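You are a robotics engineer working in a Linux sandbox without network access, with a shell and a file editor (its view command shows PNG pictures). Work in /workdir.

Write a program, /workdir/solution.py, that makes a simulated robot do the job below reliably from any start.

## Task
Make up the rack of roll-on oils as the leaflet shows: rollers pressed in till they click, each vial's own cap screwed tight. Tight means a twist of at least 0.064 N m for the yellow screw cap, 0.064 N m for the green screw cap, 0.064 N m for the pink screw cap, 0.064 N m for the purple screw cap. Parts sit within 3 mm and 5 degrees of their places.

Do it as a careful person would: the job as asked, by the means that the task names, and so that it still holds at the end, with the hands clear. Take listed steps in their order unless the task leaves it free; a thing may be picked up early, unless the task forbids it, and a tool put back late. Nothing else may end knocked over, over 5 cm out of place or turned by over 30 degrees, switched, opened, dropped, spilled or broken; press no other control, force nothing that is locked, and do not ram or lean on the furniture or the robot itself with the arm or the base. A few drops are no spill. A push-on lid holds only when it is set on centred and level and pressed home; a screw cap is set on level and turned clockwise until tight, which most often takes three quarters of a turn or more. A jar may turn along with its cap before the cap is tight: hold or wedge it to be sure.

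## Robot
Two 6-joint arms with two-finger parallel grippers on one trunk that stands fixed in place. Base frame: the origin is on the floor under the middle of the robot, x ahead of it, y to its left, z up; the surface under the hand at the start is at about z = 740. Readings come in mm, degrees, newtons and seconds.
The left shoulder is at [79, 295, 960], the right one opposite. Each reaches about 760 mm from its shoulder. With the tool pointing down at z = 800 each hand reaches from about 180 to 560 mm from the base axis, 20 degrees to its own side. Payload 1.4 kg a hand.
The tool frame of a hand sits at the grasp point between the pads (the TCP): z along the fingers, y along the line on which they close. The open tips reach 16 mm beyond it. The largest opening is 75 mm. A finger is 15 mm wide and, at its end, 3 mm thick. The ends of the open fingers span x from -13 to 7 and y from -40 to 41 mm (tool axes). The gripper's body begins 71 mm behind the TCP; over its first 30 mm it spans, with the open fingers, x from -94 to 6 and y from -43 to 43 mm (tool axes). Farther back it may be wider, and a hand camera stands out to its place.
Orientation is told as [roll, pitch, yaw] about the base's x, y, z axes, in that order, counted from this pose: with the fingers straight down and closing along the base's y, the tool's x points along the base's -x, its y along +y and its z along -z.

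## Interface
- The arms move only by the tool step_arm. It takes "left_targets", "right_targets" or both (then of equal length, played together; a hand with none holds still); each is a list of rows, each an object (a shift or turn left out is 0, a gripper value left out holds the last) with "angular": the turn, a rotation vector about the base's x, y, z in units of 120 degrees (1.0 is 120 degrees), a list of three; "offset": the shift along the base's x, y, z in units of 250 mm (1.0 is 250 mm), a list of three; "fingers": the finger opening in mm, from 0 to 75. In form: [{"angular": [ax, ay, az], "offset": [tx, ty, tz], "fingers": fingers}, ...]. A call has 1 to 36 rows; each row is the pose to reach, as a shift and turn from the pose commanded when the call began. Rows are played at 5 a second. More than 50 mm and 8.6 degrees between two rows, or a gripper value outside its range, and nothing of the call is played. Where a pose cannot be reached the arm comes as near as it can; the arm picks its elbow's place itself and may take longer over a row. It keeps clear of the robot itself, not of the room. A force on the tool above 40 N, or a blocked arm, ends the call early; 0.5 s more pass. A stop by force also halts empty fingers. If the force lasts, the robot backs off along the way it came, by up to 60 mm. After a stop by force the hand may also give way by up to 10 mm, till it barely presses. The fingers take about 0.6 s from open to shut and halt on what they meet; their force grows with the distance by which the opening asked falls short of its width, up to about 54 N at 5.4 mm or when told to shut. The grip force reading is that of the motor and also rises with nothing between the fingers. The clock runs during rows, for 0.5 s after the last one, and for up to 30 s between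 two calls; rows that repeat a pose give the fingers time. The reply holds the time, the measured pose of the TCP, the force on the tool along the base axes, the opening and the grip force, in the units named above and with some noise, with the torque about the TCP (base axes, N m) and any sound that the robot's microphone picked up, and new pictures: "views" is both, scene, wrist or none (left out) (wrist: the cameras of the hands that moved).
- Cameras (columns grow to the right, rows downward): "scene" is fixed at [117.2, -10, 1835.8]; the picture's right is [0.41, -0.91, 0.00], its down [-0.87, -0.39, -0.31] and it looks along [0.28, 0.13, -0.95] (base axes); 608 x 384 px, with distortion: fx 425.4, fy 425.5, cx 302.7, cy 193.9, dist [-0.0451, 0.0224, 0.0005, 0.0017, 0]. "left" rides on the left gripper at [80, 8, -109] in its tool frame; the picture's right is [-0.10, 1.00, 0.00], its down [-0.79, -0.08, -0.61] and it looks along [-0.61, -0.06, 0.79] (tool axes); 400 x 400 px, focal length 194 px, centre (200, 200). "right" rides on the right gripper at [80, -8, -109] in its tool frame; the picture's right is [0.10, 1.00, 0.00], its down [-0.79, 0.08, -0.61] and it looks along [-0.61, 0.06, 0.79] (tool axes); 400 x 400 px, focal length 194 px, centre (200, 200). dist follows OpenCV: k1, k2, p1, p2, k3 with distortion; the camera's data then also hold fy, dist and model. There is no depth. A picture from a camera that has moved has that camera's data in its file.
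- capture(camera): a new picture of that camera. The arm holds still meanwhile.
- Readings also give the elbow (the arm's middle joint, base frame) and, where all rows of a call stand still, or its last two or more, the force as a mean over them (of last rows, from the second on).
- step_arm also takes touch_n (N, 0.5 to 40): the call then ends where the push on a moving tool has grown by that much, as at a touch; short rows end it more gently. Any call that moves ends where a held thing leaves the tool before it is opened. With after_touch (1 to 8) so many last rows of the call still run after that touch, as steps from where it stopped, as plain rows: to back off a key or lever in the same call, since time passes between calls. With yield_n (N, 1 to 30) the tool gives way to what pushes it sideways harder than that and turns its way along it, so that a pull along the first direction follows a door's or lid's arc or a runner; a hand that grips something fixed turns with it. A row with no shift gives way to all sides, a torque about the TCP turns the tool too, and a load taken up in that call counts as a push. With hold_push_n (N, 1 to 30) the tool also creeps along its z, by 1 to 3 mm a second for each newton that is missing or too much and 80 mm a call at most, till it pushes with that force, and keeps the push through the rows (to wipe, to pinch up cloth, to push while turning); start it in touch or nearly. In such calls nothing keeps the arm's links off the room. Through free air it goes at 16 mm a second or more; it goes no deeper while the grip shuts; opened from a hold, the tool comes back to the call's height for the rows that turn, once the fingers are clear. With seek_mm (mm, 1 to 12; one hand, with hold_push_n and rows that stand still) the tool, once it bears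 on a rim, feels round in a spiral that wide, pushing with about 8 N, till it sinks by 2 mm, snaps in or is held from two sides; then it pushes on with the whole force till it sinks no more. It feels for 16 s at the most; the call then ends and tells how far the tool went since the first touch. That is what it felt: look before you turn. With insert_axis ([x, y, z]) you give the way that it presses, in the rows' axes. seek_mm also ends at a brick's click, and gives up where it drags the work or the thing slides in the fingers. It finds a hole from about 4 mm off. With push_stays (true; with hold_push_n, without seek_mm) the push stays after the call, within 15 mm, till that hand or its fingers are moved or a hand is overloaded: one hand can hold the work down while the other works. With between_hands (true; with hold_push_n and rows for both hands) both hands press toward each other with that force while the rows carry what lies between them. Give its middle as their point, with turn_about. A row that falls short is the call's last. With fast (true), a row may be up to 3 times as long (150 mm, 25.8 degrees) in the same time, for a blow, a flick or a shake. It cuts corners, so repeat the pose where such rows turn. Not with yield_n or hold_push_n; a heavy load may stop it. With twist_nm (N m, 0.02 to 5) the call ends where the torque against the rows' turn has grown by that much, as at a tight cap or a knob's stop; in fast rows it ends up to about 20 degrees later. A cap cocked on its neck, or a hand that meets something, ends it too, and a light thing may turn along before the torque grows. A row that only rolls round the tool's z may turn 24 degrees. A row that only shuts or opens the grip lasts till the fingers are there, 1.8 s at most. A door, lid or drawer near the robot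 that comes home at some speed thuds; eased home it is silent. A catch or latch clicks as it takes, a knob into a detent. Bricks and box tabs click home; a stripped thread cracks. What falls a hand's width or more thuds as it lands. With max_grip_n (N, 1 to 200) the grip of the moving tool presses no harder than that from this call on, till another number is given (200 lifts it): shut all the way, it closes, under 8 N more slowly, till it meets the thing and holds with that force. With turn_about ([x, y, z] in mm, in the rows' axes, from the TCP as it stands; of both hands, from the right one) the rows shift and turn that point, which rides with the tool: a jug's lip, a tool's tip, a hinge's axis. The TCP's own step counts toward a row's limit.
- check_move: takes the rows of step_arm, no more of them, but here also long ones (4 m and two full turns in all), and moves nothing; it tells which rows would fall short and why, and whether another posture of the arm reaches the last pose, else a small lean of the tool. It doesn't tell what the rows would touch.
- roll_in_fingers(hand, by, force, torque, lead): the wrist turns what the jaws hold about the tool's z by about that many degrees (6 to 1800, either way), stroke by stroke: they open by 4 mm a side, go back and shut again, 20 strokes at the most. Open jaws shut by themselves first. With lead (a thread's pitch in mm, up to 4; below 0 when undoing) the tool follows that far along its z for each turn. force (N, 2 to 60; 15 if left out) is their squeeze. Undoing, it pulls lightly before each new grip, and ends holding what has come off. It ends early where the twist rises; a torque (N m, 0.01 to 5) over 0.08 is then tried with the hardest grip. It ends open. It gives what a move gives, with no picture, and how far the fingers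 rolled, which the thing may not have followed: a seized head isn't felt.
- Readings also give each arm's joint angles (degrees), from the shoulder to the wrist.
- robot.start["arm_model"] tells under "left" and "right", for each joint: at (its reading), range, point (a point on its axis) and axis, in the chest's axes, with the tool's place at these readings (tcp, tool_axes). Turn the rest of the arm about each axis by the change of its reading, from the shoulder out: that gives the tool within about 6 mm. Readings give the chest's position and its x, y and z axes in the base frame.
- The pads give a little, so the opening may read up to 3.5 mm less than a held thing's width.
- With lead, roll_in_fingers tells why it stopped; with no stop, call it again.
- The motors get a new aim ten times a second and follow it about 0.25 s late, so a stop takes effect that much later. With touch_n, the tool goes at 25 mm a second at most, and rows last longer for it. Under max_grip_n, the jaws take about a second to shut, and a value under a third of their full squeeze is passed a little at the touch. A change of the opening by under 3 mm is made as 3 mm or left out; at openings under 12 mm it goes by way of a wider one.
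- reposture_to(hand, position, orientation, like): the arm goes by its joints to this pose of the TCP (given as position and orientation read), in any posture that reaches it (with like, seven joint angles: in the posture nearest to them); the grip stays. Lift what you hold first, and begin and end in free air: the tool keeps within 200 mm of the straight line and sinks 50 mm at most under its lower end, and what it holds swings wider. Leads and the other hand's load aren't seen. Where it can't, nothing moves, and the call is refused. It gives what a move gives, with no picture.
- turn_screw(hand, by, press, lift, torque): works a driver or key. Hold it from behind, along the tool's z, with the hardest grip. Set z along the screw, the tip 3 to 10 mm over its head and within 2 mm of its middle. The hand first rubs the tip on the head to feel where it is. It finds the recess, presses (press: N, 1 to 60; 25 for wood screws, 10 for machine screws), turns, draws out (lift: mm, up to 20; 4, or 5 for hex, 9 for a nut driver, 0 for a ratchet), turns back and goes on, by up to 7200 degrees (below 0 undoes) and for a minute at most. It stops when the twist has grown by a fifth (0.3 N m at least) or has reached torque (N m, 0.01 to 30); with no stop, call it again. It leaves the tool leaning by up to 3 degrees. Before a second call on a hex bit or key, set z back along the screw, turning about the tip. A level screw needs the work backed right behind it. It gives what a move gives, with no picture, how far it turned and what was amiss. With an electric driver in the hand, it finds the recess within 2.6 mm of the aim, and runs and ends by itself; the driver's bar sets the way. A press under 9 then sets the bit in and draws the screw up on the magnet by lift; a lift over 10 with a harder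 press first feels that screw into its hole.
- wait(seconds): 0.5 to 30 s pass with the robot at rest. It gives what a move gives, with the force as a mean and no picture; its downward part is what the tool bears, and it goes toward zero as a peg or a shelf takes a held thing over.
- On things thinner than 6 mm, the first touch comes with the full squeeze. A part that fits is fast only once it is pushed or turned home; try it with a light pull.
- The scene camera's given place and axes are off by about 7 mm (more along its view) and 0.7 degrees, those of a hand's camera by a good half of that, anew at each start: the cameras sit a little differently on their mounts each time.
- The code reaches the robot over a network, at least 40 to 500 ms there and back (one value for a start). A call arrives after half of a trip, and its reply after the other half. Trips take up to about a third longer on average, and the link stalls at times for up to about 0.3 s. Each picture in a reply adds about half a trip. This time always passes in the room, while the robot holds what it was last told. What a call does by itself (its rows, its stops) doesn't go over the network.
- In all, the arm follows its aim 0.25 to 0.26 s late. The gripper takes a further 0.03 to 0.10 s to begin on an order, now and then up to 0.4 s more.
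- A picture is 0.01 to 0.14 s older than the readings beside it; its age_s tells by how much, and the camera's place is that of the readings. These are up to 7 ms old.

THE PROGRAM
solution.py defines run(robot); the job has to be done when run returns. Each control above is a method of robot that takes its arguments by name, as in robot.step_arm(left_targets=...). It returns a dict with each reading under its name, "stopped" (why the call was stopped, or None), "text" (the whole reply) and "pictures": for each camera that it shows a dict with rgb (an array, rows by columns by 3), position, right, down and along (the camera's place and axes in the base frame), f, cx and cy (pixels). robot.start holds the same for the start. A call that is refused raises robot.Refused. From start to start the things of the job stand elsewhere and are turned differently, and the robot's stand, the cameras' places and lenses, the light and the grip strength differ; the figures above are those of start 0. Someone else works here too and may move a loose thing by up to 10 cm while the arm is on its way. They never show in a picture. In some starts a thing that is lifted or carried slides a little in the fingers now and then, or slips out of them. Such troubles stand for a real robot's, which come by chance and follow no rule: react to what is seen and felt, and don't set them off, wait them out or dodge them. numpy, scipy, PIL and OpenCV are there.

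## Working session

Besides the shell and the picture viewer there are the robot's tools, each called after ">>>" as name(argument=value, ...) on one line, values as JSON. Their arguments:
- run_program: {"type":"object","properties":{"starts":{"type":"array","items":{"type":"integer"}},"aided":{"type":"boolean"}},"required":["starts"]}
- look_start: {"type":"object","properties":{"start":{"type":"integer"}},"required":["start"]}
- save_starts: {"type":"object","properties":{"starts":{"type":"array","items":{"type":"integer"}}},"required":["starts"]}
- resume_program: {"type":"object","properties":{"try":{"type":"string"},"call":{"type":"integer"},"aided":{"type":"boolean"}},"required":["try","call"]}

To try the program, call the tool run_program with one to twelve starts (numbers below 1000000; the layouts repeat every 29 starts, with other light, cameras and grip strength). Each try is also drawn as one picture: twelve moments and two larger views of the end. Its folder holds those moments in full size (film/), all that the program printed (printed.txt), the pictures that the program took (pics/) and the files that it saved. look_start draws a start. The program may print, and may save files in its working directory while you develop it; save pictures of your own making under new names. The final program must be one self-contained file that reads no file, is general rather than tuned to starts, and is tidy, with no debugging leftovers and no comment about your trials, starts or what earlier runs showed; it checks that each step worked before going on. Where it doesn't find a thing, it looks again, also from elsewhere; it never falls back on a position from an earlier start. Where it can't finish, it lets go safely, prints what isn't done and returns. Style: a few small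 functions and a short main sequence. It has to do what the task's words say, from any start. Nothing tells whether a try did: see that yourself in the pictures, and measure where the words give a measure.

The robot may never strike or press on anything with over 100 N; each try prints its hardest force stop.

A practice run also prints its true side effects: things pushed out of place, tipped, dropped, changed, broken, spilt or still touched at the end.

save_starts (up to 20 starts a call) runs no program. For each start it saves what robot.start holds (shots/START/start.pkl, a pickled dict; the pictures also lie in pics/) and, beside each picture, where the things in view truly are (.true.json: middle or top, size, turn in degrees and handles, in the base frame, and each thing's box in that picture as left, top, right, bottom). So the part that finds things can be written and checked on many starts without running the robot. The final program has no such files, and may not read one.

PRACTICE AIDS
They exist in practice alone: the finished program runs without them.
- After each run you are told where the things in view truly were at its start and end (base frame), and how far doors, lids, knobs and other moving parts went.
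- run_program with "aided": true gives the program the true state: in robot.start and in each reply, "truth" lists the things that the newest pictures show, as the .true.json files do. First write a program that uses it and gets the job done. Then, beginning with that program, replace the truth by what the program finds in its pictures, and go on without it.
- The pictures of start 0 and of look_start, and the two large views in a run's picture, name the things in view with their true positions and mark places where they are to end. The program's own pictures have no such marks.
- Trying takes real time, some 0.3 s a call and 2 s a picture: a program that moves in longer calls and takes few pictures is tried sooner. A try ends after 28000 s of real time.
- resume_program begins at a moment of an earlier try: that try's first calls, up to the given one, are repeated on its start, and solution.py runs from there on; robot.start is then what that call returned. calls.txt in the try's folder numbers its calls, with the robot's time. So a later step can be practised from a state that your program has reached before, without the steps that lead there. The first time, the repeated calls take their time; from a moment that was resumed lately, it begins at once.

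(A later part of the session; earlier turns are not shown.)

```bash
cd /workdir/dev/src; cat 65_* 68_*
```

```text
# ---------------------------------------------------------------- finding the round parts

# Each kind's surface as turned stretches: their look, then radius and height at the start and at the end.
SURFACES = {'vial': (('oil', 0, 2, 12.5, 2), ('oil', 12.5, 2, 12.5, 30.5), ('band', 14.6, 30.5, 14.6, 52.5), ('oil', 12.5, 51, 0, 51)),
            'cap': (('dim', 0, 0, 10.5, 0), ('plain', 10.5, 0, 12.9, 0), ('plain', 12.9, 0, 12.9, 29), ('plain', 12.9, 29, 0, 29)),
            'roller': (('plain', 0, 0, 6.4, 0), ('plain', 6.6, 0, 6.6, 8), ('plain', 6.6, 8, 8.4, 8), ('plain', 8.4, 8, 8.4, 16.5),
                       ('plain', 8.4, 16.5, 5, 18.5), ('dim', 4.6, 18.5, 3.3, 20.7), ('dim', 3.3, 20.7, 0, 22))}
WIDEST = {'vial': (14.6, 30.5, 52.5), 'cap': (12.9, 0, 29), 'roller': (8.4, 8, 16.5)}

SHADING, NORM = 0.7, 0.7
FAIR = {'vial': 0.05, 'cap': 0.45, 'roller': 0.3}
DISC = cv2.getStructuringElement(cv2.MORPH_ELLIPSE, (5, 5))

# The tilts at which each kind comes to rest, with the height of its middle above the ground.
LEANING_VIAL = ((40, 37.7), (55, 33.1), (70, 26.3))
RESTS = {'vial': ((0, 37), (90, 14.5)), 'cap': ((0, 14.5), (90, 13), (180, 14.5)), 'roller': ((0, 11), (90, 8.4), (135, 9.2))}


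@cache
def surface(kind, pitch):
    """Points on a kind's surface, their outward normals with the length of their area, and their looks."""
    points, normals, looks = [], [], []
    for look, *ends in SURFACES[kind]:
        start, end = np.reshape(ends, (2, 2))
        count = int(np.linalg.norm(end - start) / pitch) + 1
        outward, up = (end - start)[::-1] * (1, -1) / count
        for k in range(count):
            radius, z = start + (end - start) * (k + 0.5) / count
            around = carry(turn(z=137.5 * k), ring(int(2 * np.pi * radius / pitch) + 4))
            points.append(around * radius + UP * z)
            normals.append((around * outward + UP * up) * 2 * np.pi * radius / len(around))
            looks += [look] * len(around)
    return np.concatenate(points).astype(np.float32), np.concatenate(normals).astype(np.float32), np.array(looks)


def in_view(kind, poses, picture, pitch):
    """For each pose and each point of a kind's surface: its pixel, and how many pixels it stands for."""
    points, normals, _ = surface(kind, pitch)
    radius, foot, top = WIDEST[kind]
    views = (inverse(poses) @ picture.camera).astype(np.float32)
    rays = views[:, None, :3, 3] - points
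    seen = -rays @ views[:, :3, :3]
    depth = np.maximum(seen[..., 2], 20)
    pixels = seen[..., :2] * (FOCAL / depth[..., None]) + CENTRE
    share = (np.clip(points[:, 2], foot, top) - points[:, 2]) / (rays[..., 2] + 1e-6)
    hidden = (share > 0) & (np.hypot(*(points[:, :2] + share[..., None] * rays[..., :2]).T).T < radius)
    return pixels, np.maximum((rays * normals).sum(2), 0) * FOCAL ** 2 / depth ** 3 * ~hidden * sample(picture.free, pixels)


def agreement(part, poses, pictures, pitch):
    """For each pose: by how many pixels the pictures speak for a part there, and how many it would cover."""
    _, normals, looks = surface(part.kind, pitch)
    votes, area = np.zeros((2, len(poses)))
    for picture in pictures:
        pixels, weight = in_view(part.kind, poses, picture, pitch)
        own = picture.layers[part.colour]
        layers = {**picture.layers, 'plain': own, 'dim': np.maximum(own, 0.8 * picture.layers['dark'])}
        shown = np.zeros_like(weight)
        for look in set(looks):
            shown[:, looks == look] = sample(layers[look], pixels[:, looks == look])
        area += weight.sum(1)
        votes += (weight * (2 * shown - 1)).sum(1)
        if part.kind != 'vial':
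            lit = np.where(looks == 'dim', -0.8, poses[:, 2, :3] @ unit(normals).T)
            core = weight * sample(cv2.erode(cv2.morphologyEx(own, cv2.MORPH_CLOSE, DISC), DISC), pixels) ** 2
            votes += SHADING * (weight * shown).sum(1) * correlation(lit, sample(picture.light, pixels), core)
    return votes, area


def band_colours(vial, pictures):
    """The share of a vial's band that shows each colour."""
    counts, area, band = np.zeros(len(COLOURS)), 30.0, surface('vial', 1.0)[2] == 'band'
    for picture in best_views(pictures, vial.middle, 8):
        pixels, weight = (each[0, band] for each in in_view('vial', vial.pose[None], picture, 1.0))
        counts += [weight @ sample(picture.layers[colour], pixels) for colour in COLOURS]
        area += weight.sum()
    return counts / area


def correlation(first, second, weights):
    weights = weights / (weights.sum(1, keepdims=True) + 1e-6)
    first, second = (each - (weights * each).sum(1, keepdims=True) for each in (first, second))
    return (weights * first * second).sum(1) / np.sqrt(((weights * first ** 2).sum(1) + 0.02) * ((weights * second ** 2).sum(1) + 0.005))


def resting(room, kind, rest, places):
    """The poses of a part at rest, with its middle and heading at places."""
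    (tilt, height), poses = rest, np.zeros((len(places), 4, 4))
    cos, sin = np.cos(np.radians(places[:, 2])), np.sin(np.radians(places[:, 2]))
    poses[:, 0, 0], poses[:, 0, 1], poses[:, 1, 0], poses[:, 1, 1], poses[:, 2, 2], poses[:, 3, 3] = cos, -sin, sin, cos, 1, 1
    poses[:, :2, 3], poses[:, 2, 3] = places[:, :2], room.ground(places, WIDEST[kind][0]) + height
    return poses @ turn(y=tilt) @ shift(z=-LENGTH[kind] / 2)


def combinations(*values):
    return np.stack(np.meshgrid(*values, indexing='ij'), -1).reshape(-1, len(values)).astype(float)


def climb(score, start, steps, rounds):
    """Seeks the highest score near start, with ever shorter steps."""
    best, moves = np.array(start, float), combinations(*[(0, -step, step) if step else (0,) for step in steps])
    for _ in range(4 * rounds):
        k = np.argmax(score(best + moves))
        best += moves[k]
        if k == 0:
            moves, rounds = moves / 2, rounds - 1
        if rounds == 0:
            break
    return best


def best_views(pictures, point, count):
    """The pictures that show a point largest."""
    shown = [p for p in pictures if sample(p.free, project(p.camera, point + 12 * ring(6))).mean() > 0.6]
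    return sorted(shown, key=lambda p: np.linalg.norm(p.camera[:3, 3] - point))[:count]


def fit_at_rest(room, part, spot, pictures, reach=8):
    """The poses at rest near a spot, each with its quality; the one that the pictures speak for most comes first."""
    pitch = WIDEST[part.kind][0] / 8
    pictures, found = best_views(pictures, np.r_[spot[:2], 765], 5), []
    by_leaflet = part.kind == 'vial' and room.from_leaflet(np.r_[spot[:2], 790][None])[0] < 85
    for rest in RESTS[part.kind] + (LEANING_VIAL if by_leaflet else ()):
        def score(places, coarse=1):
            return agreement(part, resting(room, part.kind, rest, places), pictures, coarse * pitch)[0]

        turns = rest[0] % 180 > 0
        places = combinations(*[(-reach, 0, reach)] * 2, range(0, 360 if turns else 1, 20)) + (*spot[:2], 0)
        if part.kind == 'vial' and turns:
            places[:, :2] -= 4.5 * np.c_[np.cos(np.radians(places[:, 2])), np.sin(np.radians(places[:, 2]))]
        rough = climb(lambda places: score(places, 2.5), places[np.argmax(score(places, 2.5))], (4, 4, 10 * turns), 2)
        for flip in (0, 180)[:1 + turns]:
            pose = resting(room, part.kind, rest, climb(score, rough + (0, 0, flip), (1.6, 1.6, 8 * turns), 4)[None])
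            votes, area = np.ravel(agreement(part, pose, pictures, pitch))
            found.append((votes / (area + 1) ** NORM, votes / (area + 30), pose[0]))
    return [fit[1:] for fit in sorted(found, key=lambda fit: -fit[0])]


def settle(room, part, pose, pictures):
    """A pose at rest, shifted and turned about the vertical to where the pictures speak for it most."""
    middle = carry(pose, UP * LENGTH[part.kind] / 2)

    def poses(moves):
        return np.array([shift(x, y) @ about(middle, turn(z=angle)) @ pose for x, y, angle in moves])

    steps = (0.8, 0.8, 4 * (abs(pose[2, 2]) < 0.99))
    return poses([climb(lambda moves: agreement(part, poses(moves), pictures, WIDEST[part.kind][0] / 12)[0], (0, 0, 0), steps, 3)])[0]


def in_fingers(part, hold, picture):
    """How far a held part is seen to lie ahead of where it should, and by how much it is tilted there."""
    if part.kind == 'plate':
        return np.zeros(2)

    def score(moves):
        poses = np.array([picture.tool @ shift(x) @ about((0, 0, 8), turn(y=angle)) @ hold for x, angle in moves])
        return agreement(part, poses, [picture], WIDEST[part.kind][0] / 12)[0]

    return climb(score, (0, 0), (1.6, 6), 4)


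def apart(room, part, pictures):
    """The pictures without what could be taken for a part: the base, the leaflet and other parts of like colour."""
    bodies = [room.corners('base')]
    if part.kind != 'vial':
        reach = LEAFLET_HALF_WIDTH + 5
        bodies.append(carry(room.leaflet @ shift(0, -3, TABLE_Z) @ turn(x=-LEAFLET_LEAN), box_corners((-reach, reach), (0,), (0, 120))))
    bodies += [carry(other.pose, other.skin()) for other in room.parts if other is not part and other.pose is not None
               and (other.colour == part.colour or 'vial' in (part.kind, other.kind))]
    return [picture.without(bodies) for picture in pictures]


def search_part(room, part, pictures):
    """A part's pose anywhere on the table, or None."""
    def blurred(image, width):
        return cv2.GaussianBlur(image, (0, 0), width / CELL)

    on_table = blurred(mosaic(pictures, TABLE_Z, 'white'), 30) < 0.42
    pictures, radius = apart(room, part, pictures), WIDEST[part.kind][0]
    layer, levels = ('oil', (760, 785)) if part.kind == 'vial' else (part.colour, (758,))
    heat = np.max([blurred(image, 0.6 * radius) - blurred(image, 2 * radius) for image in (mosaic(pictures, z, layer) for z in levels)], 0)
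    places = np.dstack([GRID, np.full(heat.shape, 765)]).reshape(-1, 3)
    heat *= on_table & (room.from_leaflet(places) > 0).reshape(heat.shape) & (np.abs(GRID[..., 0] - 480) < 265)
    best = (FAIR[part.kind], None)
    for _ in range(3):
        spot = GRID[np.unravel_index(np.argmax(heat), heat.shape)]
        heat[np.linalg.norm(GRID - spot, axis=-1) < 25] = 0
        best = max(best, fit_at_rest(room, part, spot, pictures)[0], key=lambda fit: fit[0])
        if best[0] > FAIR[part.kind] + 0.35:
            break
    return best[1]


# ---------------------------------------------------------------- planning grips

HOVER, MOVE_COST, SWEEP_STEP = 45.0, 4.0, 6
WIDTH = {'vial': 29.0, 'roller': 16.8, 'cap': 25.8, 'plate': 25.5}
SPARE = {'vial': 14.0, 'roller': 12.0, 'cap': 13.0, 'plate': 24.5}

# Where the fingers may hold each kind: the height on its axis, how far that lies from their ends and from their
# front, and the cost of that choice.
HOLDS = {'vial': ((50, 13, 8, 0), (44, 9, 8, 1)), 'roller': ((15.5, 4, 8, 0), (14, 3, 5, 2)),
         'cap': ((19, 11, 8, 0), (16, 7, 7, 1)), 'plate': ((14, 7, 8, 0),)}


@dataclass
class Grip:
    """A way to hold a part. A loose grip takes it round its middle, however it lies."""
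    hold: np.ndarray
    opening: float
    lean: float
    cost: float
    loose: bool = False

    def frame(self, part):
        """What hold places in the tool's frame."""
        return shift(*part.middle) if self.loose else part.pose


def holding(height, depth, inset, lean):
    return shift(FINGER_FRONT - inset, 0, PAD_END - depth) @ inverse(tool_pose((0, 0, height), 0, lean))


def grips(kind):
    """The ways to hold a kind: the plate by its middle bridge, the others across their axis."""
    leans = range(0, 46, 5) if kind == 'plate' else (*range(-50, 61, 5), *range(70, 141, 10), *range(-140, -59, 10))
    across = turn(z=90 if kind == 'plate' else 0)
    return [Grip(holding(height, depth, inset, lean) @ across, WIDTH[kind] + SPARE[kind], lean, cost)
            for lean in leans for height, depth, inset, cost in HOLDS[kind]]


def loose_grips(part):
    """The ways to take a part so that the fingers' lowest corner lies right below its middle."""
    opening = WIDTH[part.kind] + SPARE[part.kind] if part.pose[2, 2] > 0.99 else np.hypot(WIDTH[part.kind], LENGTH[part.kind]) + 9
    ways = []
    for lean in np.arange(0, 61, 2.5):
        for share, cost in ((0.85, 0), (0.65, 1), (0.45, 3), (0.2, 6)):
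            depth = share * WIDTH[part.kind] / 2 / (np.cos(np.radians(lean)) + np.sin(np.radians(lean)))
            ways.append(Grip(holding(0, depth, np.clip(depth, 4, 8), lean), min(opening, 75), lean, cost, True))
    return ways


def tool_costs(room, side, tools, opening, but):
    """How awkward each pose of the tool is; infinite where it is out of reach or where the hand meets something."""
    leeway = np.minimum(*(room.calibration.leeway(side, shift(z=up) @ tools) for up in (0, HOVER)))
    costs = np.where((leeway > 3) & (tools[:, 2, 2] < -0.4), 8 * ramp(leeway, 18, 3) ** 2, np.inf)
    tried = np.isfinite(costs)
    ground, things = room.gaps(tools[tried], hand_skin(opening, side), but)
    joints = backward(side, tools[tried])
    costs[tried] += (np.where((ground > 0) & (things > 2), 1.5 * ramp(ground, 3, 0) + 8 * ramp(things, 12, 2) ** 2, np.inf)
                     + (joints[:, 5] / 100) ** 2 + ((joints[:, 4] - 90) / 60) ** 2 + (tools[tried][:, 2, 1] / 0.25) ** 2)
    return costs


def best_tools(room, side, part, frame, ways, but=()):
    """For each way to hold a part in a frame: the best pose of the tool round the frame's axis, and its cost."""
    spins = np.array([turn(z=angle) for angle in ((0, 180) if part.kind == 'plate' else np.arange(0, 360, 7.5))])
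    tools = frame @ spins @ inverse(np.array([way.hold for way in ways]))[:, None]
    in_block = ('block',) * int(room.ground(frame[None, :3, 3])[0] == BLOCK_FLOOR_Z)
    costs = tool_costs(room, side, tools.reshape(-1, 4, 4), ways[0].opening, (part, part.kind, *in_block, *but))
    costs = costs.reshape(len(ways), len(spins))
    return tools[np.arange(len(ways)), costs.argmin(1)], costs.min(1)


def grip_costs(room, part, frame, ways, but=()):
    """The cost of each way to hold a part in a frame, for each arm."""
    return np.array([best_tools(room, side, part, frame, ways, but)[1] + [way.cost / 2 for way in ways] for side in HAND])


def free_spots(room, part, count):
    """Level places within easy reach of both arms that lie well away from other things and from each other."""
    spots = combinations(range(300, 561, 20), range(-240, 241, 20), (BOARD_Z + 10,))
    level = np.ptp([room.ground(spots + LENGTH[part.kind] * 0.8 * way) for way in ring(8)], axis=0) == 0
    merit = np.minimum(room.from_things(spots, (part,)), 90) - 0.15 * np.linalg.norm(spots - (330, 0, 760), axis=1) - 999 * ~level
    chosen = []
    for _ in range(count):
        chosen.append(spots[np.argmax(merit)])
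        merit[np.linalg.norm(spots - chosen[-1], axis=1) < 90] = -999
    return np.array(chosen) * (1, 1, 0)


def routes(room, part, goal, but, ways):
    """Places to take a part to, and the whole cost of reaching a goal by way of each place, arm and first grip.

    The last move starts upright. Where that needs it, the part is stood up on a free spot, or first laid down there."""
    last = np.array([((way.lean - 10) / 11) ** 2 + 2 * way.cost if 0 <= way.lean <= 45 else np.inf for way in ways])
    places, tables = [goal], [grip_costs(room, part, goal, ways, but) + last]
    start = grip_costs(room, part, part.pose, ways)
    for tier in range(1 if part.kind == 'plate' else 3):
        if tier:
            spots = free_spots(room, part, 4 // tier)
            spots = np.concatenate([spots + UP * heading for heading in range(0, 360 if tier == 2 else 1, 45)])
            places += list(resting(room, part.kind, RESTS[part.kind][tier - 1], spots))
            tables += [grip_costs(room, part, pose, ways) for pose in places[len(tables):]]
        links = (np.array([start, *tables[1:]])[:, None] + np.array(tables)) + MOVE_COST
        links[[pose[2, 2] < 0.99 for pose in (part.pose, *places[1:])], 0] = np.inf
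        onward = np.r_[0, np.full(len(places) - 1, np.inf)]
        for _ in range(3):
            onward[1:] = (links[1:].min((2, 3)) + onward).min(1)
        total = links[0] + onward[:, None, None]
        if total.min() < MOVE_COST * (tier + 2.2):
            break
    return places, total


def hauls(room, part, ways):
    """Free spots to bring a part to as it lies, and the cost of each spot, arm and loose grip."""
    spots = free_spots(room, part, 3)
    above = part.middle[2] - room.ground(part.middle[None], WIDTH[part.kind] / 2)[0]
    places = [shift(x, y, z + above) for (x, y, _), z in zip(spots, room.ground(spots))]
    return places, grip_costs(room, part, shift(*part.middle), ways) + np.array([grip_costs(room, part, place, ways) for place in places])


def next_move(room, part, goal, but, failures):
    """The arm, the grip and the place of the first move on the way to a goal. Each failure makes the choice bolder."""
    ways = grips(part.kind)
    places, total = routes(room, part, goal, but, ways)
    if not np.isfinite(total.min()) and part.kind != 'plate':
        ways = loose_grips(part)
        places, total = hauls(room, part, ways)
    if not np.isfinite(total.min()):
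        raise Trouble(f'there is no way to grip the {part.name}')
    whim = np.random.default_rng(failures).random(total.shape) * min(max(failures - 1, 0), 4)
    place, side, way = np.unravel_index(np.argmin(total + whim), total.shape)
    return list(HAND)[side], ways[way], places[place]


def best_sweep(room, part, force, but):
    """The arm and the poses of its tool on a long clockwise turn round a part in the rack, fit to bear down with a force."""
    height, depth, inset, _ = HOLDS[part.kind][0]
    spins, best = np.array([turn(z=angle) for angle in np.arange(270, -270, -SWEEP_STEP)]), (-np.inf, None, None)
    for side in HAND:
        for lean in range(0, 36, 5):
            hold = holding(height, depth, inset, lean)
            tools = shift(*part.pose[:3, 3]) @ spins @ inverse(hold)
            good = np.isfinite(tool_costs(room, side, tools, WIDTH[part.kind] + SPARE[part.kind], (part, *but)))
            good[good] = room.calibration.leeway(side, tools[good]) > 7
            for k in np.flatnonzero(good):
                aim = bearing_down(room.calibration, side, tools[k], force, hold[:3, 3])
                good[k] = np.minimum(aim - JOINT_LOW, JOINT_HIGH - aim).min() > 3
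            sixth = np.nan_to_num(backward(side, tools)[:, 5])
            for run in np.split(np.arange(len(good)), np.flatnonzero(np.diff(good) | (np.abs(np.diff(sixth)) > 30)) + 1):
                spare = max(len(run) - 190 // SWEEP_STEP, 0) // 2
                run = run[spare:len(run) - spare]
                if good[run[0]] and len(run) > 4 and len(run) * SWEEP_STEP - 3 * lean > best[0]:
                    best = len(run) * SWEEP_STEP - 3 * lean, side, tools[run]
    if best[1] is None:
        raise Trouble(f'there is no way to grip the {part.name} in the rack')
    return best[1:]
```

```bash
cd /workdir/dev/src; cat 70_* 80_*
```

```text
# ---------------------------------------------------------------- hands at work

SURVEY = {LEFT: ((340, 440, -30, -15), (500, 440, -90, -15), (500, 260, -120, -15), (500, 150, -25, 25),
                 (500, 80, 90, -15), (500, 200, 90, -15), (500, 380, 120, -15)),
          RIGHT: ((420, -380, -90, -15), (420, -140, -90, -15), (340, -20, 0, 0), (500, -280, 0, 25),
                  (500, -320, 90, -15), (540, -260, 120, -15), (500, -140, 120, -15))}
SURVEY_CHANGES = ((0, 0, 0, 0), (-50, 50, 15, 25), (-50, -50, 15, -25))
SQUEEZE = {'vial': 25, 'roller': 30, 'cap': 20, 'plate': 30}
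PECKS = [np.zeros(3), *2.5 * ring(6)[[0, 3, 1, 4, 2, 5]], *4.5 * ring(4)]


@dataclass
class Load:
    """A part in an arm's fingers: its pose in the tool's frame, and the tool's pose when it was taken."""
    arm: Arm
    part: Part
    grip: Grip
    hold: np.ndarray
    origin: np.ndarray
    first_sight: np.ndarray = None


class Bench:
    """Both arms and what they know of the room."""

    def __init__(self, robot):
        self.calibration = Calibration()
        self.room = Room(self.calibration)
        self.arms = {side: Arm(robot, side, self.calibration) for side in HAND}
        self.refused, self.load, self.failures, self.unsure = robot.Refused, None, 0, True

    # ------------------------------------------------------------ going and looking

    def park(self, arm):
        if np.linalg.norm(forward(arm.side, arm.aim)[0][:3, 3] - PARKED[arm.side][:3, 3]) > 70:
            self.travel(arm, PARKED[arm.side], 75)

    def go(self, arm, pose, fingers=None):
        self.park(self.arms[-arm.side])
        self.travel(arm, pose, fingers)

    def travel(self, arm, pose, fingers):
        """Takes the tool to a pose through free air, over the things on the way."""
        start, end = arm.aim, self.calibration.readings(arm.side, pose)
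        skin, but = hand_skin(max(arm.opening, fingers or 0), arm.side), ()
        if self.load and self.load.arm is arm:
            skin, but = np.concatenate([skin, carry(self.load.hold, self.load.part.skin())]), (self.load.part,)
        best = None
        for lift in (0, 3, 6, 9, 13, 18):
            raised = np.array([0, -lift, 0, 0, 0, 0])
            path = joint_path(arm.side, [start, start + raised, end + raised, end] if lift else [start, end])
            tools = np.array([self.calibration.tool(arm.side, q) for q in [start, *joint_path(arm.side, [start, *path], 10)]])
            gaps = np.minimum(*self.room.gaps(tools, skin, but))
            steps = np.arange(len(gaps))
            shortfall = (np.minimum(22, np.minimum(gaps[0] - 3 + steps, gaps[-1] - 3 + steps[::-1])) - gaps).max()
            if best is None or shortfall < best[0]:
                best = shortfall, path
            if shortfall <= 0:
                break
        arm.play(arm.paced(best[1]) + best[1][-1:], fingers)

    def viewpoint(self, arm, tool):
        """A pose farther off than hovering over a tool's pose, where the open hand has room."""
        views = np.array([shift(z=HOVER + up) @ tool @ shift(z=-back) for up, back in ((70, 0), (45, 35), (25, 45), (25, 0), (0, 0))])
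        gaps = np.minimum(*self.room.gaps(views, hand_skin(75, arm.side)))
        return views[np.argmax(np.minimum(gaps, 15) - 99 * (self.calibration.leeway(arm.side, views) < 3))]

    def look(self, arm, box=None):
        """Takes a picture and learns from it; a box that is named is measured anew."""
        for name in self.calibration.boxes - {'board'}:
            self.calibration.loosen(name, (3, 3, 1) if name == box else (0.5, 0.5, 0.2))
        picture = arm.picture()
        picture.support = self.calibration.learn(picture, [*self.calibration.boxes] + ['tool'] * (arm.opening > 70), (9, 4, 2))
        self.room.follow_base()
        return picture

    def check_box(self, name, pictures):
        sides, ends = sum(picture.support[name] for picture in pictures)
        if sides < 20 or ends < 5:
            raise Trouble(f'the {name} is no longer where it was')

    def tour(self, change):
        """Pictures of the whole table from both hands' cameras."""
        pictures = []
        for side, arm in self.arms.items():
            for x, y, heading, lean in SURVEY[side]:
                pose = tool_pose(np.add((x, y, 930), change[:3]), heading + change[3], lean)
                if self.calibration.leeway(side, pose) > 1:
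                    self.go(arm, pose, 75)
                    pictures.append(arm.picture())
            self.calibration.learn(pictures[-1], ['tool'], (14, 8, 4, 2))
        return pictures

    def find_boxes(self, pictures):
        if 'board' not in self.calibration.boxes:
            self.calibration.find_board(pictures)
        for picture in pictures:
            self.calibration.place(picture, 8)
        for name in ('base', 'block') if self.calibration.plate_seated else ('base', 'block', 'plate'):
            self.calibration.set_box(name, search_box(self.calibration, name, pictures)[0])
        for picture in pictures:
            self.calibration.learn(picture, [*self.calibration.boxes, 'tool'], (8, 4, 2))
        self.room.leaflet = search_leaflet(pictures)
        self.room.follow_base()

    def survey(self):
        """Finds all that is not in the rack yet. What is missing is looked for again from elsewhere."""
        room, pictures = self.room, []
        for count in range(len(SURVEY_CHANGES)):
            fresh = self.tour(SURVEY_CHANGES[(count + self.failures // 2) % len(SURVEY_CHANGES)])
            self.find_boxes(fresh)
            pictures = fresh + pictures[:len(fresh)]
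            for part in room.loose():
                part.pose = None
            for part in room.loose():
                part.pose = search_part(room, part, pictures)
            if all(part.pose is not None for part in room.loose()):
                break
        vials = room.loose('vial')
        shares = [dict(zip(COLOURS, np.zeros(4) if vial.pose is None else band_colours(vial, apart(room, vial, pictures))))
                  for vial in vials]
        order = max(permutations(vial.colour for vial in vials), key=lambda order: sum(map(dict.get, shares, order)))
        for vial, colour in zip(vials, order):
            vial.colour = colour

    def locate(self, part, pictures):
        """Measures a part's pose in close pictures."""
        if part.kind == 'plate':
            self.check_box('plate', pictures[-1:])
            part.pose = self.calibration.box('plate') @ shift(z=BOARD_Z)
            return
        pictures = apart(self.room, part, pictures)
        quality, pose = fit_at_rest(self.room, part, part.middle, pictures)[0]
        if quality < FAIR[part.kind]:
            raise Trouble(f'the {part.name} is no longer where it was')
        part.pose = settle(self.room, part, pose, pictures[-2:])
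        if part.kind == 'vial':
            shares = band_colours(part, pictures)
            if shares.max() > 0.05 + shares[COLOURS.index(part.colour)]:
                raise Trouble(f'the {part.name} has another colour')

    # ------------------------------------------------------------ taking and putting

    def tool_for(self, arm, part, frame, grip, but=()):
        tools, costs = best_tools(self.room, arm.side, part, frame, [grip], but)
        return tools[0] if np.isfinite(costs[0]) else None

    def approach(self, part, seat, but):
        """Plans a part's next move and hovers over it, planning anew if it lies otherwise than thought."""
        pictures = []
        for _ in range(5):
            goal = self.calibration.box('base') @ seat
            side, grip, place = next_move(self.room, part, goal, but, self.failures)
            arm, planned = self.arms[side], part.pose
            tool = self.tool_for(arm, part, grip.frame(part), grip)
            for far in (True, False):
                self.go(arm, self.viewpoint(arm, tool) if far else shift(z=HOVER) @ tool, 75 if far else grip.opening)
                pictures = [*pictures[-4:], self.look(arm, part.kind)]
                self.locate(part, pictures)
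                before, tool = tool, self.tool_for(arm, part, grip.frame(part), grip)
                if tool is None or part.pose[:3, 2] @ planned[:3, 2] < 0.9 or np.linalg.norm((tool - before)[:3, 3]) > 25:
                    break
            else:
                return arm, grip, tool, None if place is goal else place
        raise Trouble(f'it stays unclear how the {part.name} lies')

    def pick(self, arm, part, grip, tool):
        arm.slide(shift(z=HOVER - 5) @ tool)
        if arm.ease(tool) > 3.5:
            raise Trouble(f'the fingers met something on their way to the {part.name}')
        arm.grip(0, SQUEEZE[part.kind], 6)
        low, high = (WIDTH[part.kind] - 6, grip.opening - 6) if grip.loose else (WIDTH[part.kind] - 3.5, WIDTH[part.kind] + 1.5)
        if not low < arm.opening < high:
            raise Trouble(f'the fingers did not close on the {part.name}')
        off = inverse(arm.tool) @ tool
        kept = shift(off[0, 3], 0, off[2, 3]) @ turn(y=turn_between(np.eye(4), off)[1])
        hold = kept @ (inverse(tool) @ part.pose if grip.loose else grip.hold)
        self.load = Load(arm, part, replace(grip, hold=kept @ grip.hold), hold, arm.tool)
        self.calibration.boxes.discard(part.kind)
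        arm.slide(shift(z=HOVER) @ arm.tool)
        self.load.first_sight = in_fingers(part, hold, arm.picture())

    def check_load(self, picture):
        """Makes sure that the load sits in the fingers as it did."""
        load = self.load
        slide, tilt = np.abs(in_fingers(load.part, load.hold, picture) - load.first_sight)
        if load.arm.opening < WIDTH[load.part.kind] - 6 or slide > 99 or tilt > 99:
            raise Trouble(f'the {load.part.name} has slid in the fingers')

    def release(self, seat=None):
        arm, part = self.load.arm, self.load.part
        part.pose, part.seat, self.load = arm.tool @ self.load.hold, seat, None
        self.withdraw(arm, arm.opening + min(SPARE[part.kind], 13))

    def withdraw(self, arm, opening):
        arm.grip(opening)
        arm.play(shaken(arm.through([shift(z=HOVER) @ arm.tool], 6), fading=1))

    def put_down(self, tool):
        arm = self.load.arm
        self.go(arm, shift(z=HOVER) @ tool)
        arm.ease(shift(z=-1) @ tool)
        self.release()

    def fetch(self, part, seat, but):
        """Takes a part up in a grip that suits its seat, after standing it up or bringing it nearer if need be."""
        for _ in range(7):
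            arm, grip, tool, place = self.approach(part, seat, but)
            self.pick(arm, part, grip, tool)
            if place is None:
                return arm
            self.put_down(best_tools(self.room, arm.side, part, place, [self.load.grip])[0][0])
        raise Trouble(f'the {part.name} does not stand up')

    def hover(self, seat, but, entry):
        """Brings the load over its seat, measuring where the base is. Gives the tool's pose at the seat."""
        arm, part, pictures = self.load.arm, self.load.part, []

        def at_seat():
            return best_tools(self.room, arm.side, part, self.calibration.box('base') @ seat, [self.load.grip], but)[0][0]

        for height in (35, 6):
            self.go(arm, shift(z=entry + height) @ at_seat())
            pictures.append(self.look(arm, 'base'))
            self.check_box('base', pictures)
        self.check_load(pictures[-1])
        return at_seat()

    def lower_in(self, tool, entry, depth, limit):
        """Lowers the load from above the rim, here and there round about, till it sinks in. Gives where it did."""
        arm = self.load.arm
        for peck in PECKS:
            arm.ease(shift(*peck + UP * entry) @ tool, 4)
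            if arm.ease(shift(*peck + UP * depth) @ tool, 2) < limit:
                return shift(*peck) @ tool
            arm.slide(shift(*peck + UP * entry) @ tool, 4)
        raise Trouble(f'the {self.load.part.name} does not go in')

    def take_hold(self, part, force, but):
        """Sets the open fingers round a part in the rack. Gives the arm and the poses of a clockwise turn."""
        side, sweep = best_sweep(self.room, part, force, but)
        arm, planned, pictures = self.arms[side], part.pose, []
        for height in (HOVER, 22):
            self.go(arm, shift(z=height) @ part.pose @ inverse(planned) @ sweep[0], WIDTH[part.kind] + SPARE[part.kind])
            pictures.append(self.look(arm, 'base'))
            self.check_box('base', pictures)
        sweep = shift(*(part.pose - planned)[:3, 3]) @ sweep
        if arm.ease(sweep[0], 4) > 4:
            raise Trouble(f'the fingers met something on their way to the {part.name}')
        return arm, sweep

    def let_go(self):
        """After trouble: puts a load back where it was taken, and brings the hands clear."""
        for arm in self.arms.values():
            with suppress(Trouble):
                arm.play(list(np.linspace(arm.aim, arm.q, 5)) if self.load is None else [arm.aim])
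                if self.load and self.load.arm is arm and arm.opening > 8:
                    arm.slide(shift(z=HOVER) @ arm.tool, 6)
                    arm.reposture(forward(arm.side, arm.q)[0])
                    self.put_down(self.load.origin)
            with suppress(Trouble):
                if arm.tool[2, 3] < 900:
                    self.withdraw(arm, max(arm.opening, 20) + 12)
            arm.reposture(forward(arm.side, arm.q)[0])
        self.load = None


# ---------------------------------------------------------------- the steps of the leaflet

SEAT_Z = {'vial': FLOOR_Z, 'roller': 821.0, 'cap': 822.5}
THREAD_TURN, THREAD_PITCH = 540, 3.0
TRIES = 7


def seat_of(kind, colour):
    return shift(SLOT_X[colour], 0, SEAT_Z[kind])


def in_rack(room, colour, kind=None):
    """The parts that sit over a colour's dot."""
    return tuple(part for part in room.parts if part.seat is not None and kind in (None, part.kind)
                 and abs(part.seat[0, 3] - SLOT_X[colour]) < 10)


def choose(room, kind, colour):
    """The loose part for a colour's place; of the rollers, the one nearest to the robot."""
    found = [part for part in room.loose(kind) if part.pose is not None and part.colour in (colour, 'white')]
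    if not found:
        raise Trouble(f'no {kind} for the {colour} place is in sight')
    return min(found, key=lambda part: part.middle[0])


def corner_first(plate, corner):
    """The plate's poses on its way in: one corner dips into the base and finds its walls, then the rest follows."""
    x, y = corner
    tilt = about((x * BOXES['plate'][0], y * BOXES['plate'][1], 0), turn(x=-8 * y) @ turn(y=1.3 * x))
    return np.array([plate @ shift(over * x, over * y, z) @ (tilt if tilted else np.eye(4)) for over, z, tilted in
                     ((-4.5, 14, True), (-4.5, 2, True), (4, 2, True), (4, -1, False), (1.5, -3, False))])


def seat_plate(bench):
    calibration, seat = bench.calibration, shift(z=LEDGE_Z)
    arm = bench.fetch(Part('plate', 'plate', calibration.box('plate') @ shift(z=BOARD_Z)), seat, ('base',))
    hold, corners = bench.load.hold, [(1, 1), (-1, 1), (1, -1), (-1, -1)]
    for count in range(4):
        tool = bench.hover(seat, ('base',), 22)
        ways = [corner_first(tool @ hold, corner) @ inverse(hold) for corner in corners]
        costs = np.array([tool_costs(bench.room, arm.side, way, arm.opening, ('base',)).max() for way in ways])
        way = ways[np.argsort(costs)[count % max(np.isfinite(costs).sum(), 1)]]
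        arm.ease(way[0])
        arm.play(shaken(arm.through(way[1:], 1.5, 1.5)))
        if arm.tool[2, 3] - tool[2, 3] < 3.3:
            calibration.plate_seated = True
            return bench.release()
        arm.slide(shift(z=25) @ arm.tool, 4)
    raise Trouble('the plate does not drop into the base')


def rack_vial(bench, colour):
    vial, seat = choose(bench.room, 'vial', colour), seat_of('vial', colour)
    arm = bench.fetch(vial, seat, ('base',))
    tool = bench.lower_in(bench.hover(seat, ('base',), 35), 35, 18, 6)
    if arm.ease(shift(z=-1) @ tool, 3) > 6:
        raise Trouble(f'the {vial.name} does not reach the floor of the base')
    bench.release(seat)
    bench.look(arm, 'base')


def press_home(arm, roller, tool):
    """Presses on the roller in the fingers, ever harder, till it clicks."""
    point, arm.heard = carry(inverse(tool), roller.pose[:3, 3]), ''
    for force in (8, 15, 21, 26):
        clicked = roller.fast
        try:
            arm.press(shift(z=-1) @ tool, force, point)
        finally:
            roller.fast = 'snap' in arm.heard or 'click' in arm.heard
        if clicked:
            break
    arm.press(tool, 1, point, 6)


def fit_roller(bench, colour):
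    seat, vial = seat_of('roller', colour), in_rack(bench.room, colour, 'vial')
    if not in_rack(bench.room, colour, 'roller'):
        roller = choose(bench.room, 'roller', colour)
        arm = bench.fetch(roller, seat, vial)
        tool = bench.lower_in(bench.hover(seat, vial, 12), 12, 0, 6.3)
        roller.pose = tool @ bench.load.hold
        press_home(arm, roller, tool)
        if not roller.fast and arm.tool[2, 3] - tool[2, 3] > 5:
            raise Trouble(f'the roller does not go into the {colour} vial')
        bench.release(seat)
        bench.look(arm, 'base')
    roller, = in_rack(bench.room, colour, 'roller')
    if not roller.fast:
        arm, sweep = bench.take_hold(roller, 26, vial)
        arm.ease(shift(z=3.5) @ sweep[0], 2)
        arm.grip(0, 35, 6)
        press_home(arm, roller, shift(z=1) @ sweep[0])
        bench.withdraw(arm, WIDTH['roller'] + SPARE['roller'])
    if not roller.fast:
        raise Trouble(f'the roller does not click into the {colour} vial')


def stroke(arm, cap, sweep, force):
    """Grips the cap, bears down so that the vial stays put, and turns. Tells by how much the tool trailed its aim."""
    point, lags = carry(inverse(sweep[0]), cap.pose[:3, 3]), []
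    arm.grip(0, 50, 6)
    if abs(arm.opening - WIDTH['cap'] + 1) > 3.5:
        raise Trouble(f'the fingers did not close on the {cap.name}')
    arm.press(sweep[0], force, point, 6)
    tools = [shift(z=-THREAD_PITCH * k * SWEEP_STEP / 360) @ tool for k, tool in enumerate(sweep)]
    for part in np.array_split(tools[1:], 3):
        arm.play(shaken([bearing_down(arm.calibration, arm.side, tool, force, point) for tool in part], 0.3, 2))
        lags.append(turn_between(part[-1], arm.tool)[2])
    arm.press(tools[-1], 0, point, 6)
    arm.grip(WIDTH['cap'] + SPARE['cap'])
    return np.array(lags)


def screw_cap(bench, colour):
    seat, below = seat_of('cap', colour), in_rack(bench.room, colour)
    if not in_rack(bench.room, colour, 'cap'):
        cap = choose(bench.room, 'cap', colour)
        bench.fetch(cap, seat, below)
        bench.lower_in(bench.hover(seat, below, 25), 25, -1.5, 4.7)
        bench.release(seat)
    cap, = in_rack(bench.room, colour, 'cap')
    arm, sweep = bench.take_hold(cap, 28, below)
    angle, turned = SWEEP_STEP * (len(sweep) - 1), 0
    while turned < THREAD_TURN + 150:
        sunk = shift(z=-THREAD_PITCH * min(turned, THREAD_TURN) / 360) @ sweep
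        if turned:
            arm.play(arm.through(sunk[::-1], 20, 7))
            arm.ease(sunk[0])
        turned += angle
        stroke(arm, cap, sunk, 28 if turned > THREAD_TURN else 17)
    cap.fast = True
    bench.withdraw(arm, WIDTH['cap'] + SPARE['cap'])
    bench.look(arm, 'base')


def persist(bench, step, *details):
    """Does a step; after trouble it lets go, looks the table over and tries again. Tells whether it is done."""
    for bench.failures in range(TRIES):
        try:
            if bench.unsure:
                bench.let_go()
                bench.survey()
            bench.unsure = False
            step(bench, *details)
            return True
        except (Trouble, bench.refused) as trouble:
            print(f'Trouble: {trouble}.')
            bench.unsure = True
    return False


def run(robot):
    bench = Bench(robot)
    colours = COLOURS if persist(bench, seat_plate) else ()
    undone = [] if colours else ['the plate is not in the base, and the rack is empty']
    for step, lack in ((rack_vial, 'is not in the rack'), (fit_roller, 'has no roller clicked in'), (screw_cap, 'is not capped tight')):
        done = [colour for colour in colours if persist(bench, step, colour)]
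        undone += [f'the {colour} vial {lack}' for colour in colours if colour not in done]
        colours = done
    if bench.unsure:
        bench.let_go()
    for arm in bench.arms.values():
        bench.park(arm)
    print('Not done: ' + '; '.join(undone) + '.' if undone else 'The rack is made up.')
```

```bash
cd /workdir/dev; cat trace.py devhooks.py build.py rp.py; ls ../runs
```

```text
def wrap(owner,name):
    def deco(after):
        old=owner[name] if isinstance(owner,dict) else getattr(owner,name)
        def new(*a,**k): return after(old,*a,**k)
        new.__name__=name
        owner.__setitem__(name,new) if isinstance(owner,dict) else setattr(owner,name,new)
    return deco
G=globals();KEY={'roller':'roller insert','plate':'plate','vial':'vial','cap':'cap'}
def tilt_of(pose): return round(np.degrees(np.arccos(np.clip(pose[2,2],-1,1))))
def true_near(b,kind,at):
    T=truth_of(SPY.truth,KEY.get(kind,kind))
    if not T or getattr(b,'W',None) is None: return None,None
    t=min(T,key=lambda t:np.linalg.norm(carry(b.W,t['centre'])-at));return t,carry(b.W,t['centre'])
def versus(b,part):
    t,c=true_near(b,part.kind,part.middle)
    return f"{part.name} {part.middle.round()} T{tilt_of(part.pose)}"+('' if t is None else f" | true T{t['tilt']} err {part.middle-c}"+('' if t['name'].startswith(part.colour) or part.kind in('roller','plate') else ' '+t['name']))
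@wrap(Arm,'picture')
def _(f,arm):
    p=f(arm);p.call=SPY.n;p.truth=SPY.truth;SPY.note('pic',side=arm.side,q=arm.q,opening=arm.opening,cast=p.cast,tool=p.tool,camera=p.camera);return p
@wrap(Bench,'look')
def _(f,b,arm,box=None):
    p=f(b,arm,box);L=b.load
    SPY.notes[-1].update(tool=p.tool,camera=p.camera,boxes={k:b.calibration.box(k) for k in b.calibration.boxes},parts=[(q.kind,q.colour,q.pose,q.seat) for q in b.room.parts],load=L and (L.part.kind,L.part.colour,L.hold),W=getattr(b,'W',None),leaflet=b.room.leaflet,support=p.support)
    if box=='base':
        t,c=true_near(b,'bamboo',np.zeros(3));say('  look base',p.support['base'],'' if t is None else f"err {b.calibration.box('base')[:2,3]-c[:2]}")
        if not L:
            for q in b.room.parts:
                if q.seat is not None and q is getattr(b,'last',None): v,a=agreement(q,q.pose[None],[p],1);say('  seated',versus(b,q),f'q {v[0]/(a[0]+30):.2f} a {a[0]:.0f}',(100*band_colours(q,[p])).round() if q.kind=='vial' else '')
    return p
@wrap(Bench,'tour')
def _(f,b,ch):
    P=f(b,ch);b.seen={t['name']+str(t['centre']):t for p in P for t in p.truth};return P
@wrap(Bench,'survey')
def _(f,b):
    f(b);SPY.truth=list(b.seen.values());T=truth_of(SPY.truth,'board')
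    if T and getattr(b,'W',None) is None:
        B=b.calibration.box('board');W=B@inverse(shift(*T[0]['centre'][:2])@turn(z=T[0]['yaw']+(180 if B[1,0]>0 else 0)));b.W=W
        pairs=[(q.middle[:2],true_near(b,q.kind,q.middle)[0]['centre'][:2]) for q in b.room.parts if q.pose is not None and np.linalg.norm(true_near(b,q.kind,q.middle)[1]-q.middle)<6]
        A,Bq=np.array(pairs,float).transpose(1,0,2);a,c=A-A.mean(0),Bq-Bq.mean(0);ang=np.degrees(np.arctan2((c[:,0]*a[:,1]-c[:,1]*a[:,0]).sum(),(a*c).sum()));b.W=shift(*A.mean(0))@turn(z=ang)@shift(*-Bq.mean(0))
    say('SURVEY',{k:b.calibration.state[b.calibration.index[k]].round().tolist() for k in b.calibration.boxes})
    for q in b.room.loose():
        t,c=(None,None) if q.pose is None else true_near(b,q.kind,q.middle)
        if q.pose is None: say('  missing',q.name)
        elif t is not None and (np.linalg.norm(c-q.middle)>3 or abs(t['tilt']-tilt_of(q.pose))>8 or q.kind!='roller' and not t['name'].startswith(q.colour)): say('  odd',versus(b,q))
@wrap(G,'next_move')
def _(f,room,part,goal,but,n):
    side,g,pl=f(room,part,goal,but,n);say('plan',part.name,HAND[side],'lean',g.lean,'cost',g.cost,'loose'*g.loose,'-> goal' if pl is goal else f'-> {pl[:3,3].round()} T{tilt_of(pl)}');return side,g,pl
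@wrap(G,'fit_at_rest')
def _(f,*a):
    R=f(*a);G['LASTFIT']=' '.join(f'T{tilt_of(p)}:{q:.2f}' for q,p in R[:3]);return R
@wrap(Bench,'locate')
def _(f,b,part,P):
    try: f(b,part,P)
    finally: say('  locate',versus(b,part),P[-1].support['plate'] if part.kind=='plate' else LASTFIT)
@wrap(Arm,'ease')
def _(f,arm,pose,*a,**k):
    r=f(arm,pose,*a,**k);say('    ease',pose[:3,3],'off',arm.tool[:3,3]-pose[:3,3],turn_between(pose,arm.tool));return r
def held(b):
    L=b.load;q=replace(L.part,pose=L.arm.tool@L.hold);t,c=true_near(b,q.kind,q.middle)
    return '' if t is None else f"true-est in tool {(c-q.middle)@L.arm.tool[:3,:3]} T{t['tilt']}/{tilt_of(q.pose)}"
@wrap(Bench,'pick')
def _(f,b,arm,part,*a):
    try: f(b,arm,part,*a)
    finally: say('  pick opening',arm.opening,*([held(b),'sight',b.load.first_sight] if b.load else []))
    SPY.notes[-1].update(load=(part.kind,part.colour,b.load.hold),W=getattr(b,'W',None))
@wrap(Bench,'check_load')
def _(f,b,p):
    say('  load',b.load.arm.opening,held(b),'sight',in_fingers(b.load.part,b.load.hold,p));f(b,p)
@wrap(Bench,'hover')
def _(f,b,seat,*a):
    tool=f(b,seat,*a);L=b.load;now=L.arm.tool@L.hold;mid=carry(now,UP*LENGTH[L.part.kind]/2);t,c=true_near(b,L.part.kind,mid);goal=(tool@L.hold)[:3,3]
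    if t is not None:
        if L.part.kind in('roller','cap'): u,d=true_near(b,'vial',goal)
        else:
            u,d=true_near(b,'bamboo',goal)
            if u is not None: d=d+goal-b.calibration.box('base')[:3,3]
        if u is not None: say('  AIM ERROR',L.part.kind,((c-mid)-(d-goal))[:2],'z',round((c-mid)[2],1),'target',(d-goal)[:2])
    return tool
@wrap(Bench,'release')
def _(f,b,seat=None):
    b.last=b.load.part;say('  release',b.load.part.name,(b.load.arm.tool@b.load.hold)[:3,3]);f(b,seat)
@wrap(Arm,'press')
def _(f,arm,pose,force,*a):
    f(arm,pose,force,*a)
    if force>1: say('    press',force,'off',arm.tool[:3,3]-pose[:3,3],'F',np.array(arm.reply[arm.name+'_ft_force']))
@wrap(G,'stroke')
def _(f,arm,cap,sweep,force):
    n=len(SPY.log);r=f(arm,cap,sweep,force);E=[e['o'] for e in SPY.log[n:]]
    say('  stroke',arm.name,'lean',tilt_of(sweep[0]@FINGERS_DOWN),6*len(sweep)-6,force,'lag',r.round(2).tolist(),'T',[o[arm.name+'_wrist_torque'][2] for o in E[2:-2]],'F',[o[arm.name+'_ft_force'][2] for o in E[2:-2]],'o',E[1][arm.name+'_grip_width']);return r
@wrap(G,'persist')
def _(f,b,step,*d):
    if getattr(b,'done',None) is None: b.done=[]
    if (step.__name__,d) in b.done: return True
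    say('STEP',step.__name__,*d);checkpoint(step.__name__+''.join(d),b)
    def logged(*a):
        try: step(*a)
        except Exception as e: say('TROUBLE',repr(e));raise
    r=f(b,logged,*d);SPY.save();b.done.append((step.__name__,d))
    if len(b.done)>=STOP_AFTER: raise SystemExit
    return r
RESUME=None;STOP_AFTER=99
@wrap(G,'run')
def _(f,robot):
    G['SPY']=Spy(robot)
    if RESUME: b=restore(RESUME);G['Bench']=lambda r:b
    try: f(SPY)
    except SystemExit: pass
    except Exception: traceback.print_exc()
    finally: SPY.save();print('calls',SPY.n,'t',round(SPY.t),'cpu',round(time.process_time()),'MB',resource.getrusage(0).ru_maxrss//1024)
import pickle, time, traceback, io, os, resource
np.set_printoptions(precision=1, suppress=True, linewidth=200)
class Spy:
    def __init__(s, robot):
        s.r = robot; s.start = robot.start; s.Refused = robot.Refused; s.log = [dict(name='start', args={}, o=s.slim(robot.start))]; s.notes=[]; s.truth=[]; s.t=0; s.first=0
    def slim(s,o): return {k:v for k,v in o.items() if k not in('pictures','text','arm_model')}
    def __getattr__(s, name):
        if name.startswith('__'): raise AttributeError(name)
        def call(**k):
            o = getattr(s.r, name)(**k); s.log.append(dict(name=name, args={a:b for a,b in k.items() if 'targets' not in a}, o=s.slim(o)))
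            if name=='capture': s.truth=o.get('truth') or []
            s.t=o.get('time_s',s.t)
            if o.get('heard') or o.get('stopped'): say('   !!',o.get('heard'),o.get('stopped'))
            return o
        return call
    @property
    def n(s): return s.first+len(s.log)-1
    def note(s, tag, **k): s.notes.append(dict(tag=tag, call=s.n, **k))
    def save(s): pickle.dump(dict(log=s.log, notes=s.notes, first=s.first), open('log.pkl', 'wb'))
SPY=None
def say(*a):
    with open('trace.txt','a') as f: print(f'{SPY.n:4d} {SPY.t:5.0f}',*a,file=f)
def truth_of(things,name): return [t for t in things if name in t['name']]
def checkpoint(name,obj):
    class Q(pickle.Pickler):
        def persistent_id(s,o):
            if o is SPY: return 'robot'
            if o is SPY.Refused: return 'refused'
            if isinstance(o,type) and globals().get(o.__name__) is o: return 'class '+o.__name__
    for a in obj.arms.values(): a.reply={k:v for k,v in a.reply.items() if k!='pictures'}
    with open(f'cp_{SPY.n}_{name}.pkl','wb') as f: Q(f).dump(obj)
def restore(path):
    class U(pickle.Unpickler):
        def persistent_load(s,k): return SPY if k=='robot' else SPY.Refused if k=='refused' else globals()[k[6:]]
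    SPY.first=int(os.path.basename(path).split('_')[1])
    return U(open(path,'rb')).load()
import sys,glob,os
src=''.join(open(f).read() for f in sorted(glob.glob('/workdir/dev/src/[0-9]*.py')))
open('/workdir/dev/lib.py','w').write(src)
if len(sys.argv)>1:
    extra='' if sys.argv[1]=='final' else ''.join('\n\n'+open('/workdir/dev/'+f).read() for f in ['devhooks.py']+sys.argv[1:])
    head='' if sys.argv[1]=='final' else "import os\nos.environ['OMP_NUM_THREADS']=os.environ['OPENBLAS_NUM_THREADS']='1'\n"
    open('/workdir/solution.py','w').write(head+src.rstrip()+'\n'+extra)
from off import *
import glob
class Run:
    def __init__(s,name):
        s.dir=glob.glob(f'/workdir/runs/{name}*')[0];D=pickle.load(open(s.dir+'/log.pkl','rb'));s.log,s.first=D['log'],D['first'];s.N={n['call']:n for n in D['notes']}
        F=sorted(glob.glob(s.dir+'/pics/*.png'),key=lambda f:int(os.path.basename(f).split('_')[0]));F=[f for f in F if not os.path.basename(f).startswith('000')];s.F=dict(zip(sorted(s.N)[::-1],F[::-1]))
    def o(s,call): return s.log[call-s.first]['o']
    def truth(s,call): return s.o(call).get('truth') or []
    def pic(s,call):
        n=s.N[call];f=[s.F[call]]
        p=Picture(n['side'],cv2.imread(f[0])[...,::-1].copy(),n['q'],n['opening'],n['cast']);p.place(n['tool'],n['camera']);p.n=n;p.call=call;return p
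    def room(s,call):
        n=s.N[call];c=Calibration()
        for k,B in n['boxes'].items(): c.set_box(k,(*B[:2,3],np.degrees(np.arctan2(B[1,0],B[0,0]))))
        c.plate_seated='plate' not in n['boxes'];r=Room(c);r.leaflet=n['leaflet'];r.parts=[Part(*p) for p in n['parts']];return r
def sheet(ims,cols,out='../view/a.png'):
    while len(ims)%cols: ims.append(ims[0]*0)
    cv2.imwrite(out,np.vstack([np.hstack(ims[k:k+cols]) for k in range(0,len(ims),cols)]))
def label(im,t): im=np.ascontiguousarray(im);cv2.putText(im,t,(3,14),0,.45,(0,255,255),1,cv2.LINE_AA);return im
def bench_of(path):
    class U(pickle.Unpickler):
        def persistent_load(s,k): return None if k in('robot','refused') else getattr(lib,k[6:])
    return U(open(path,'rb')).load()
if __name__=='__main__':
    ims=[];layers=sys.argv[1].split(',')
    for a in sys.argv[2:]:
        if '_' in a: R=Run(a);continue
        p=R.pic(int(a));ims.append(label(p.rgb[...,::-1],f'{a} {p.cast.round(2)}'))
        if layers!=['-']: ims.append((np.dstack([p.layers[k] for k in (layers*3)[:3]])*255).astype('u1'))
    sheet(ims,4)
002_start1
004_start0
005_start0
005_start13
005_start2
005_start29
006_start2
007_start0
008_start0
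009_start0
010_start28
011_start0
011_start28
011_start7
012_start58
012_start61
012_start62
012_start64
012_start65
012_start66
012_start69
012_start74
012_start75
012_start78
012_start82
012_start85
013_start28
014_start28
015_start28
016_start28
017_start28
018_start28
019_start28
020_start28
021_start0
021_start22
021_start28
022_start0
023_start0
```

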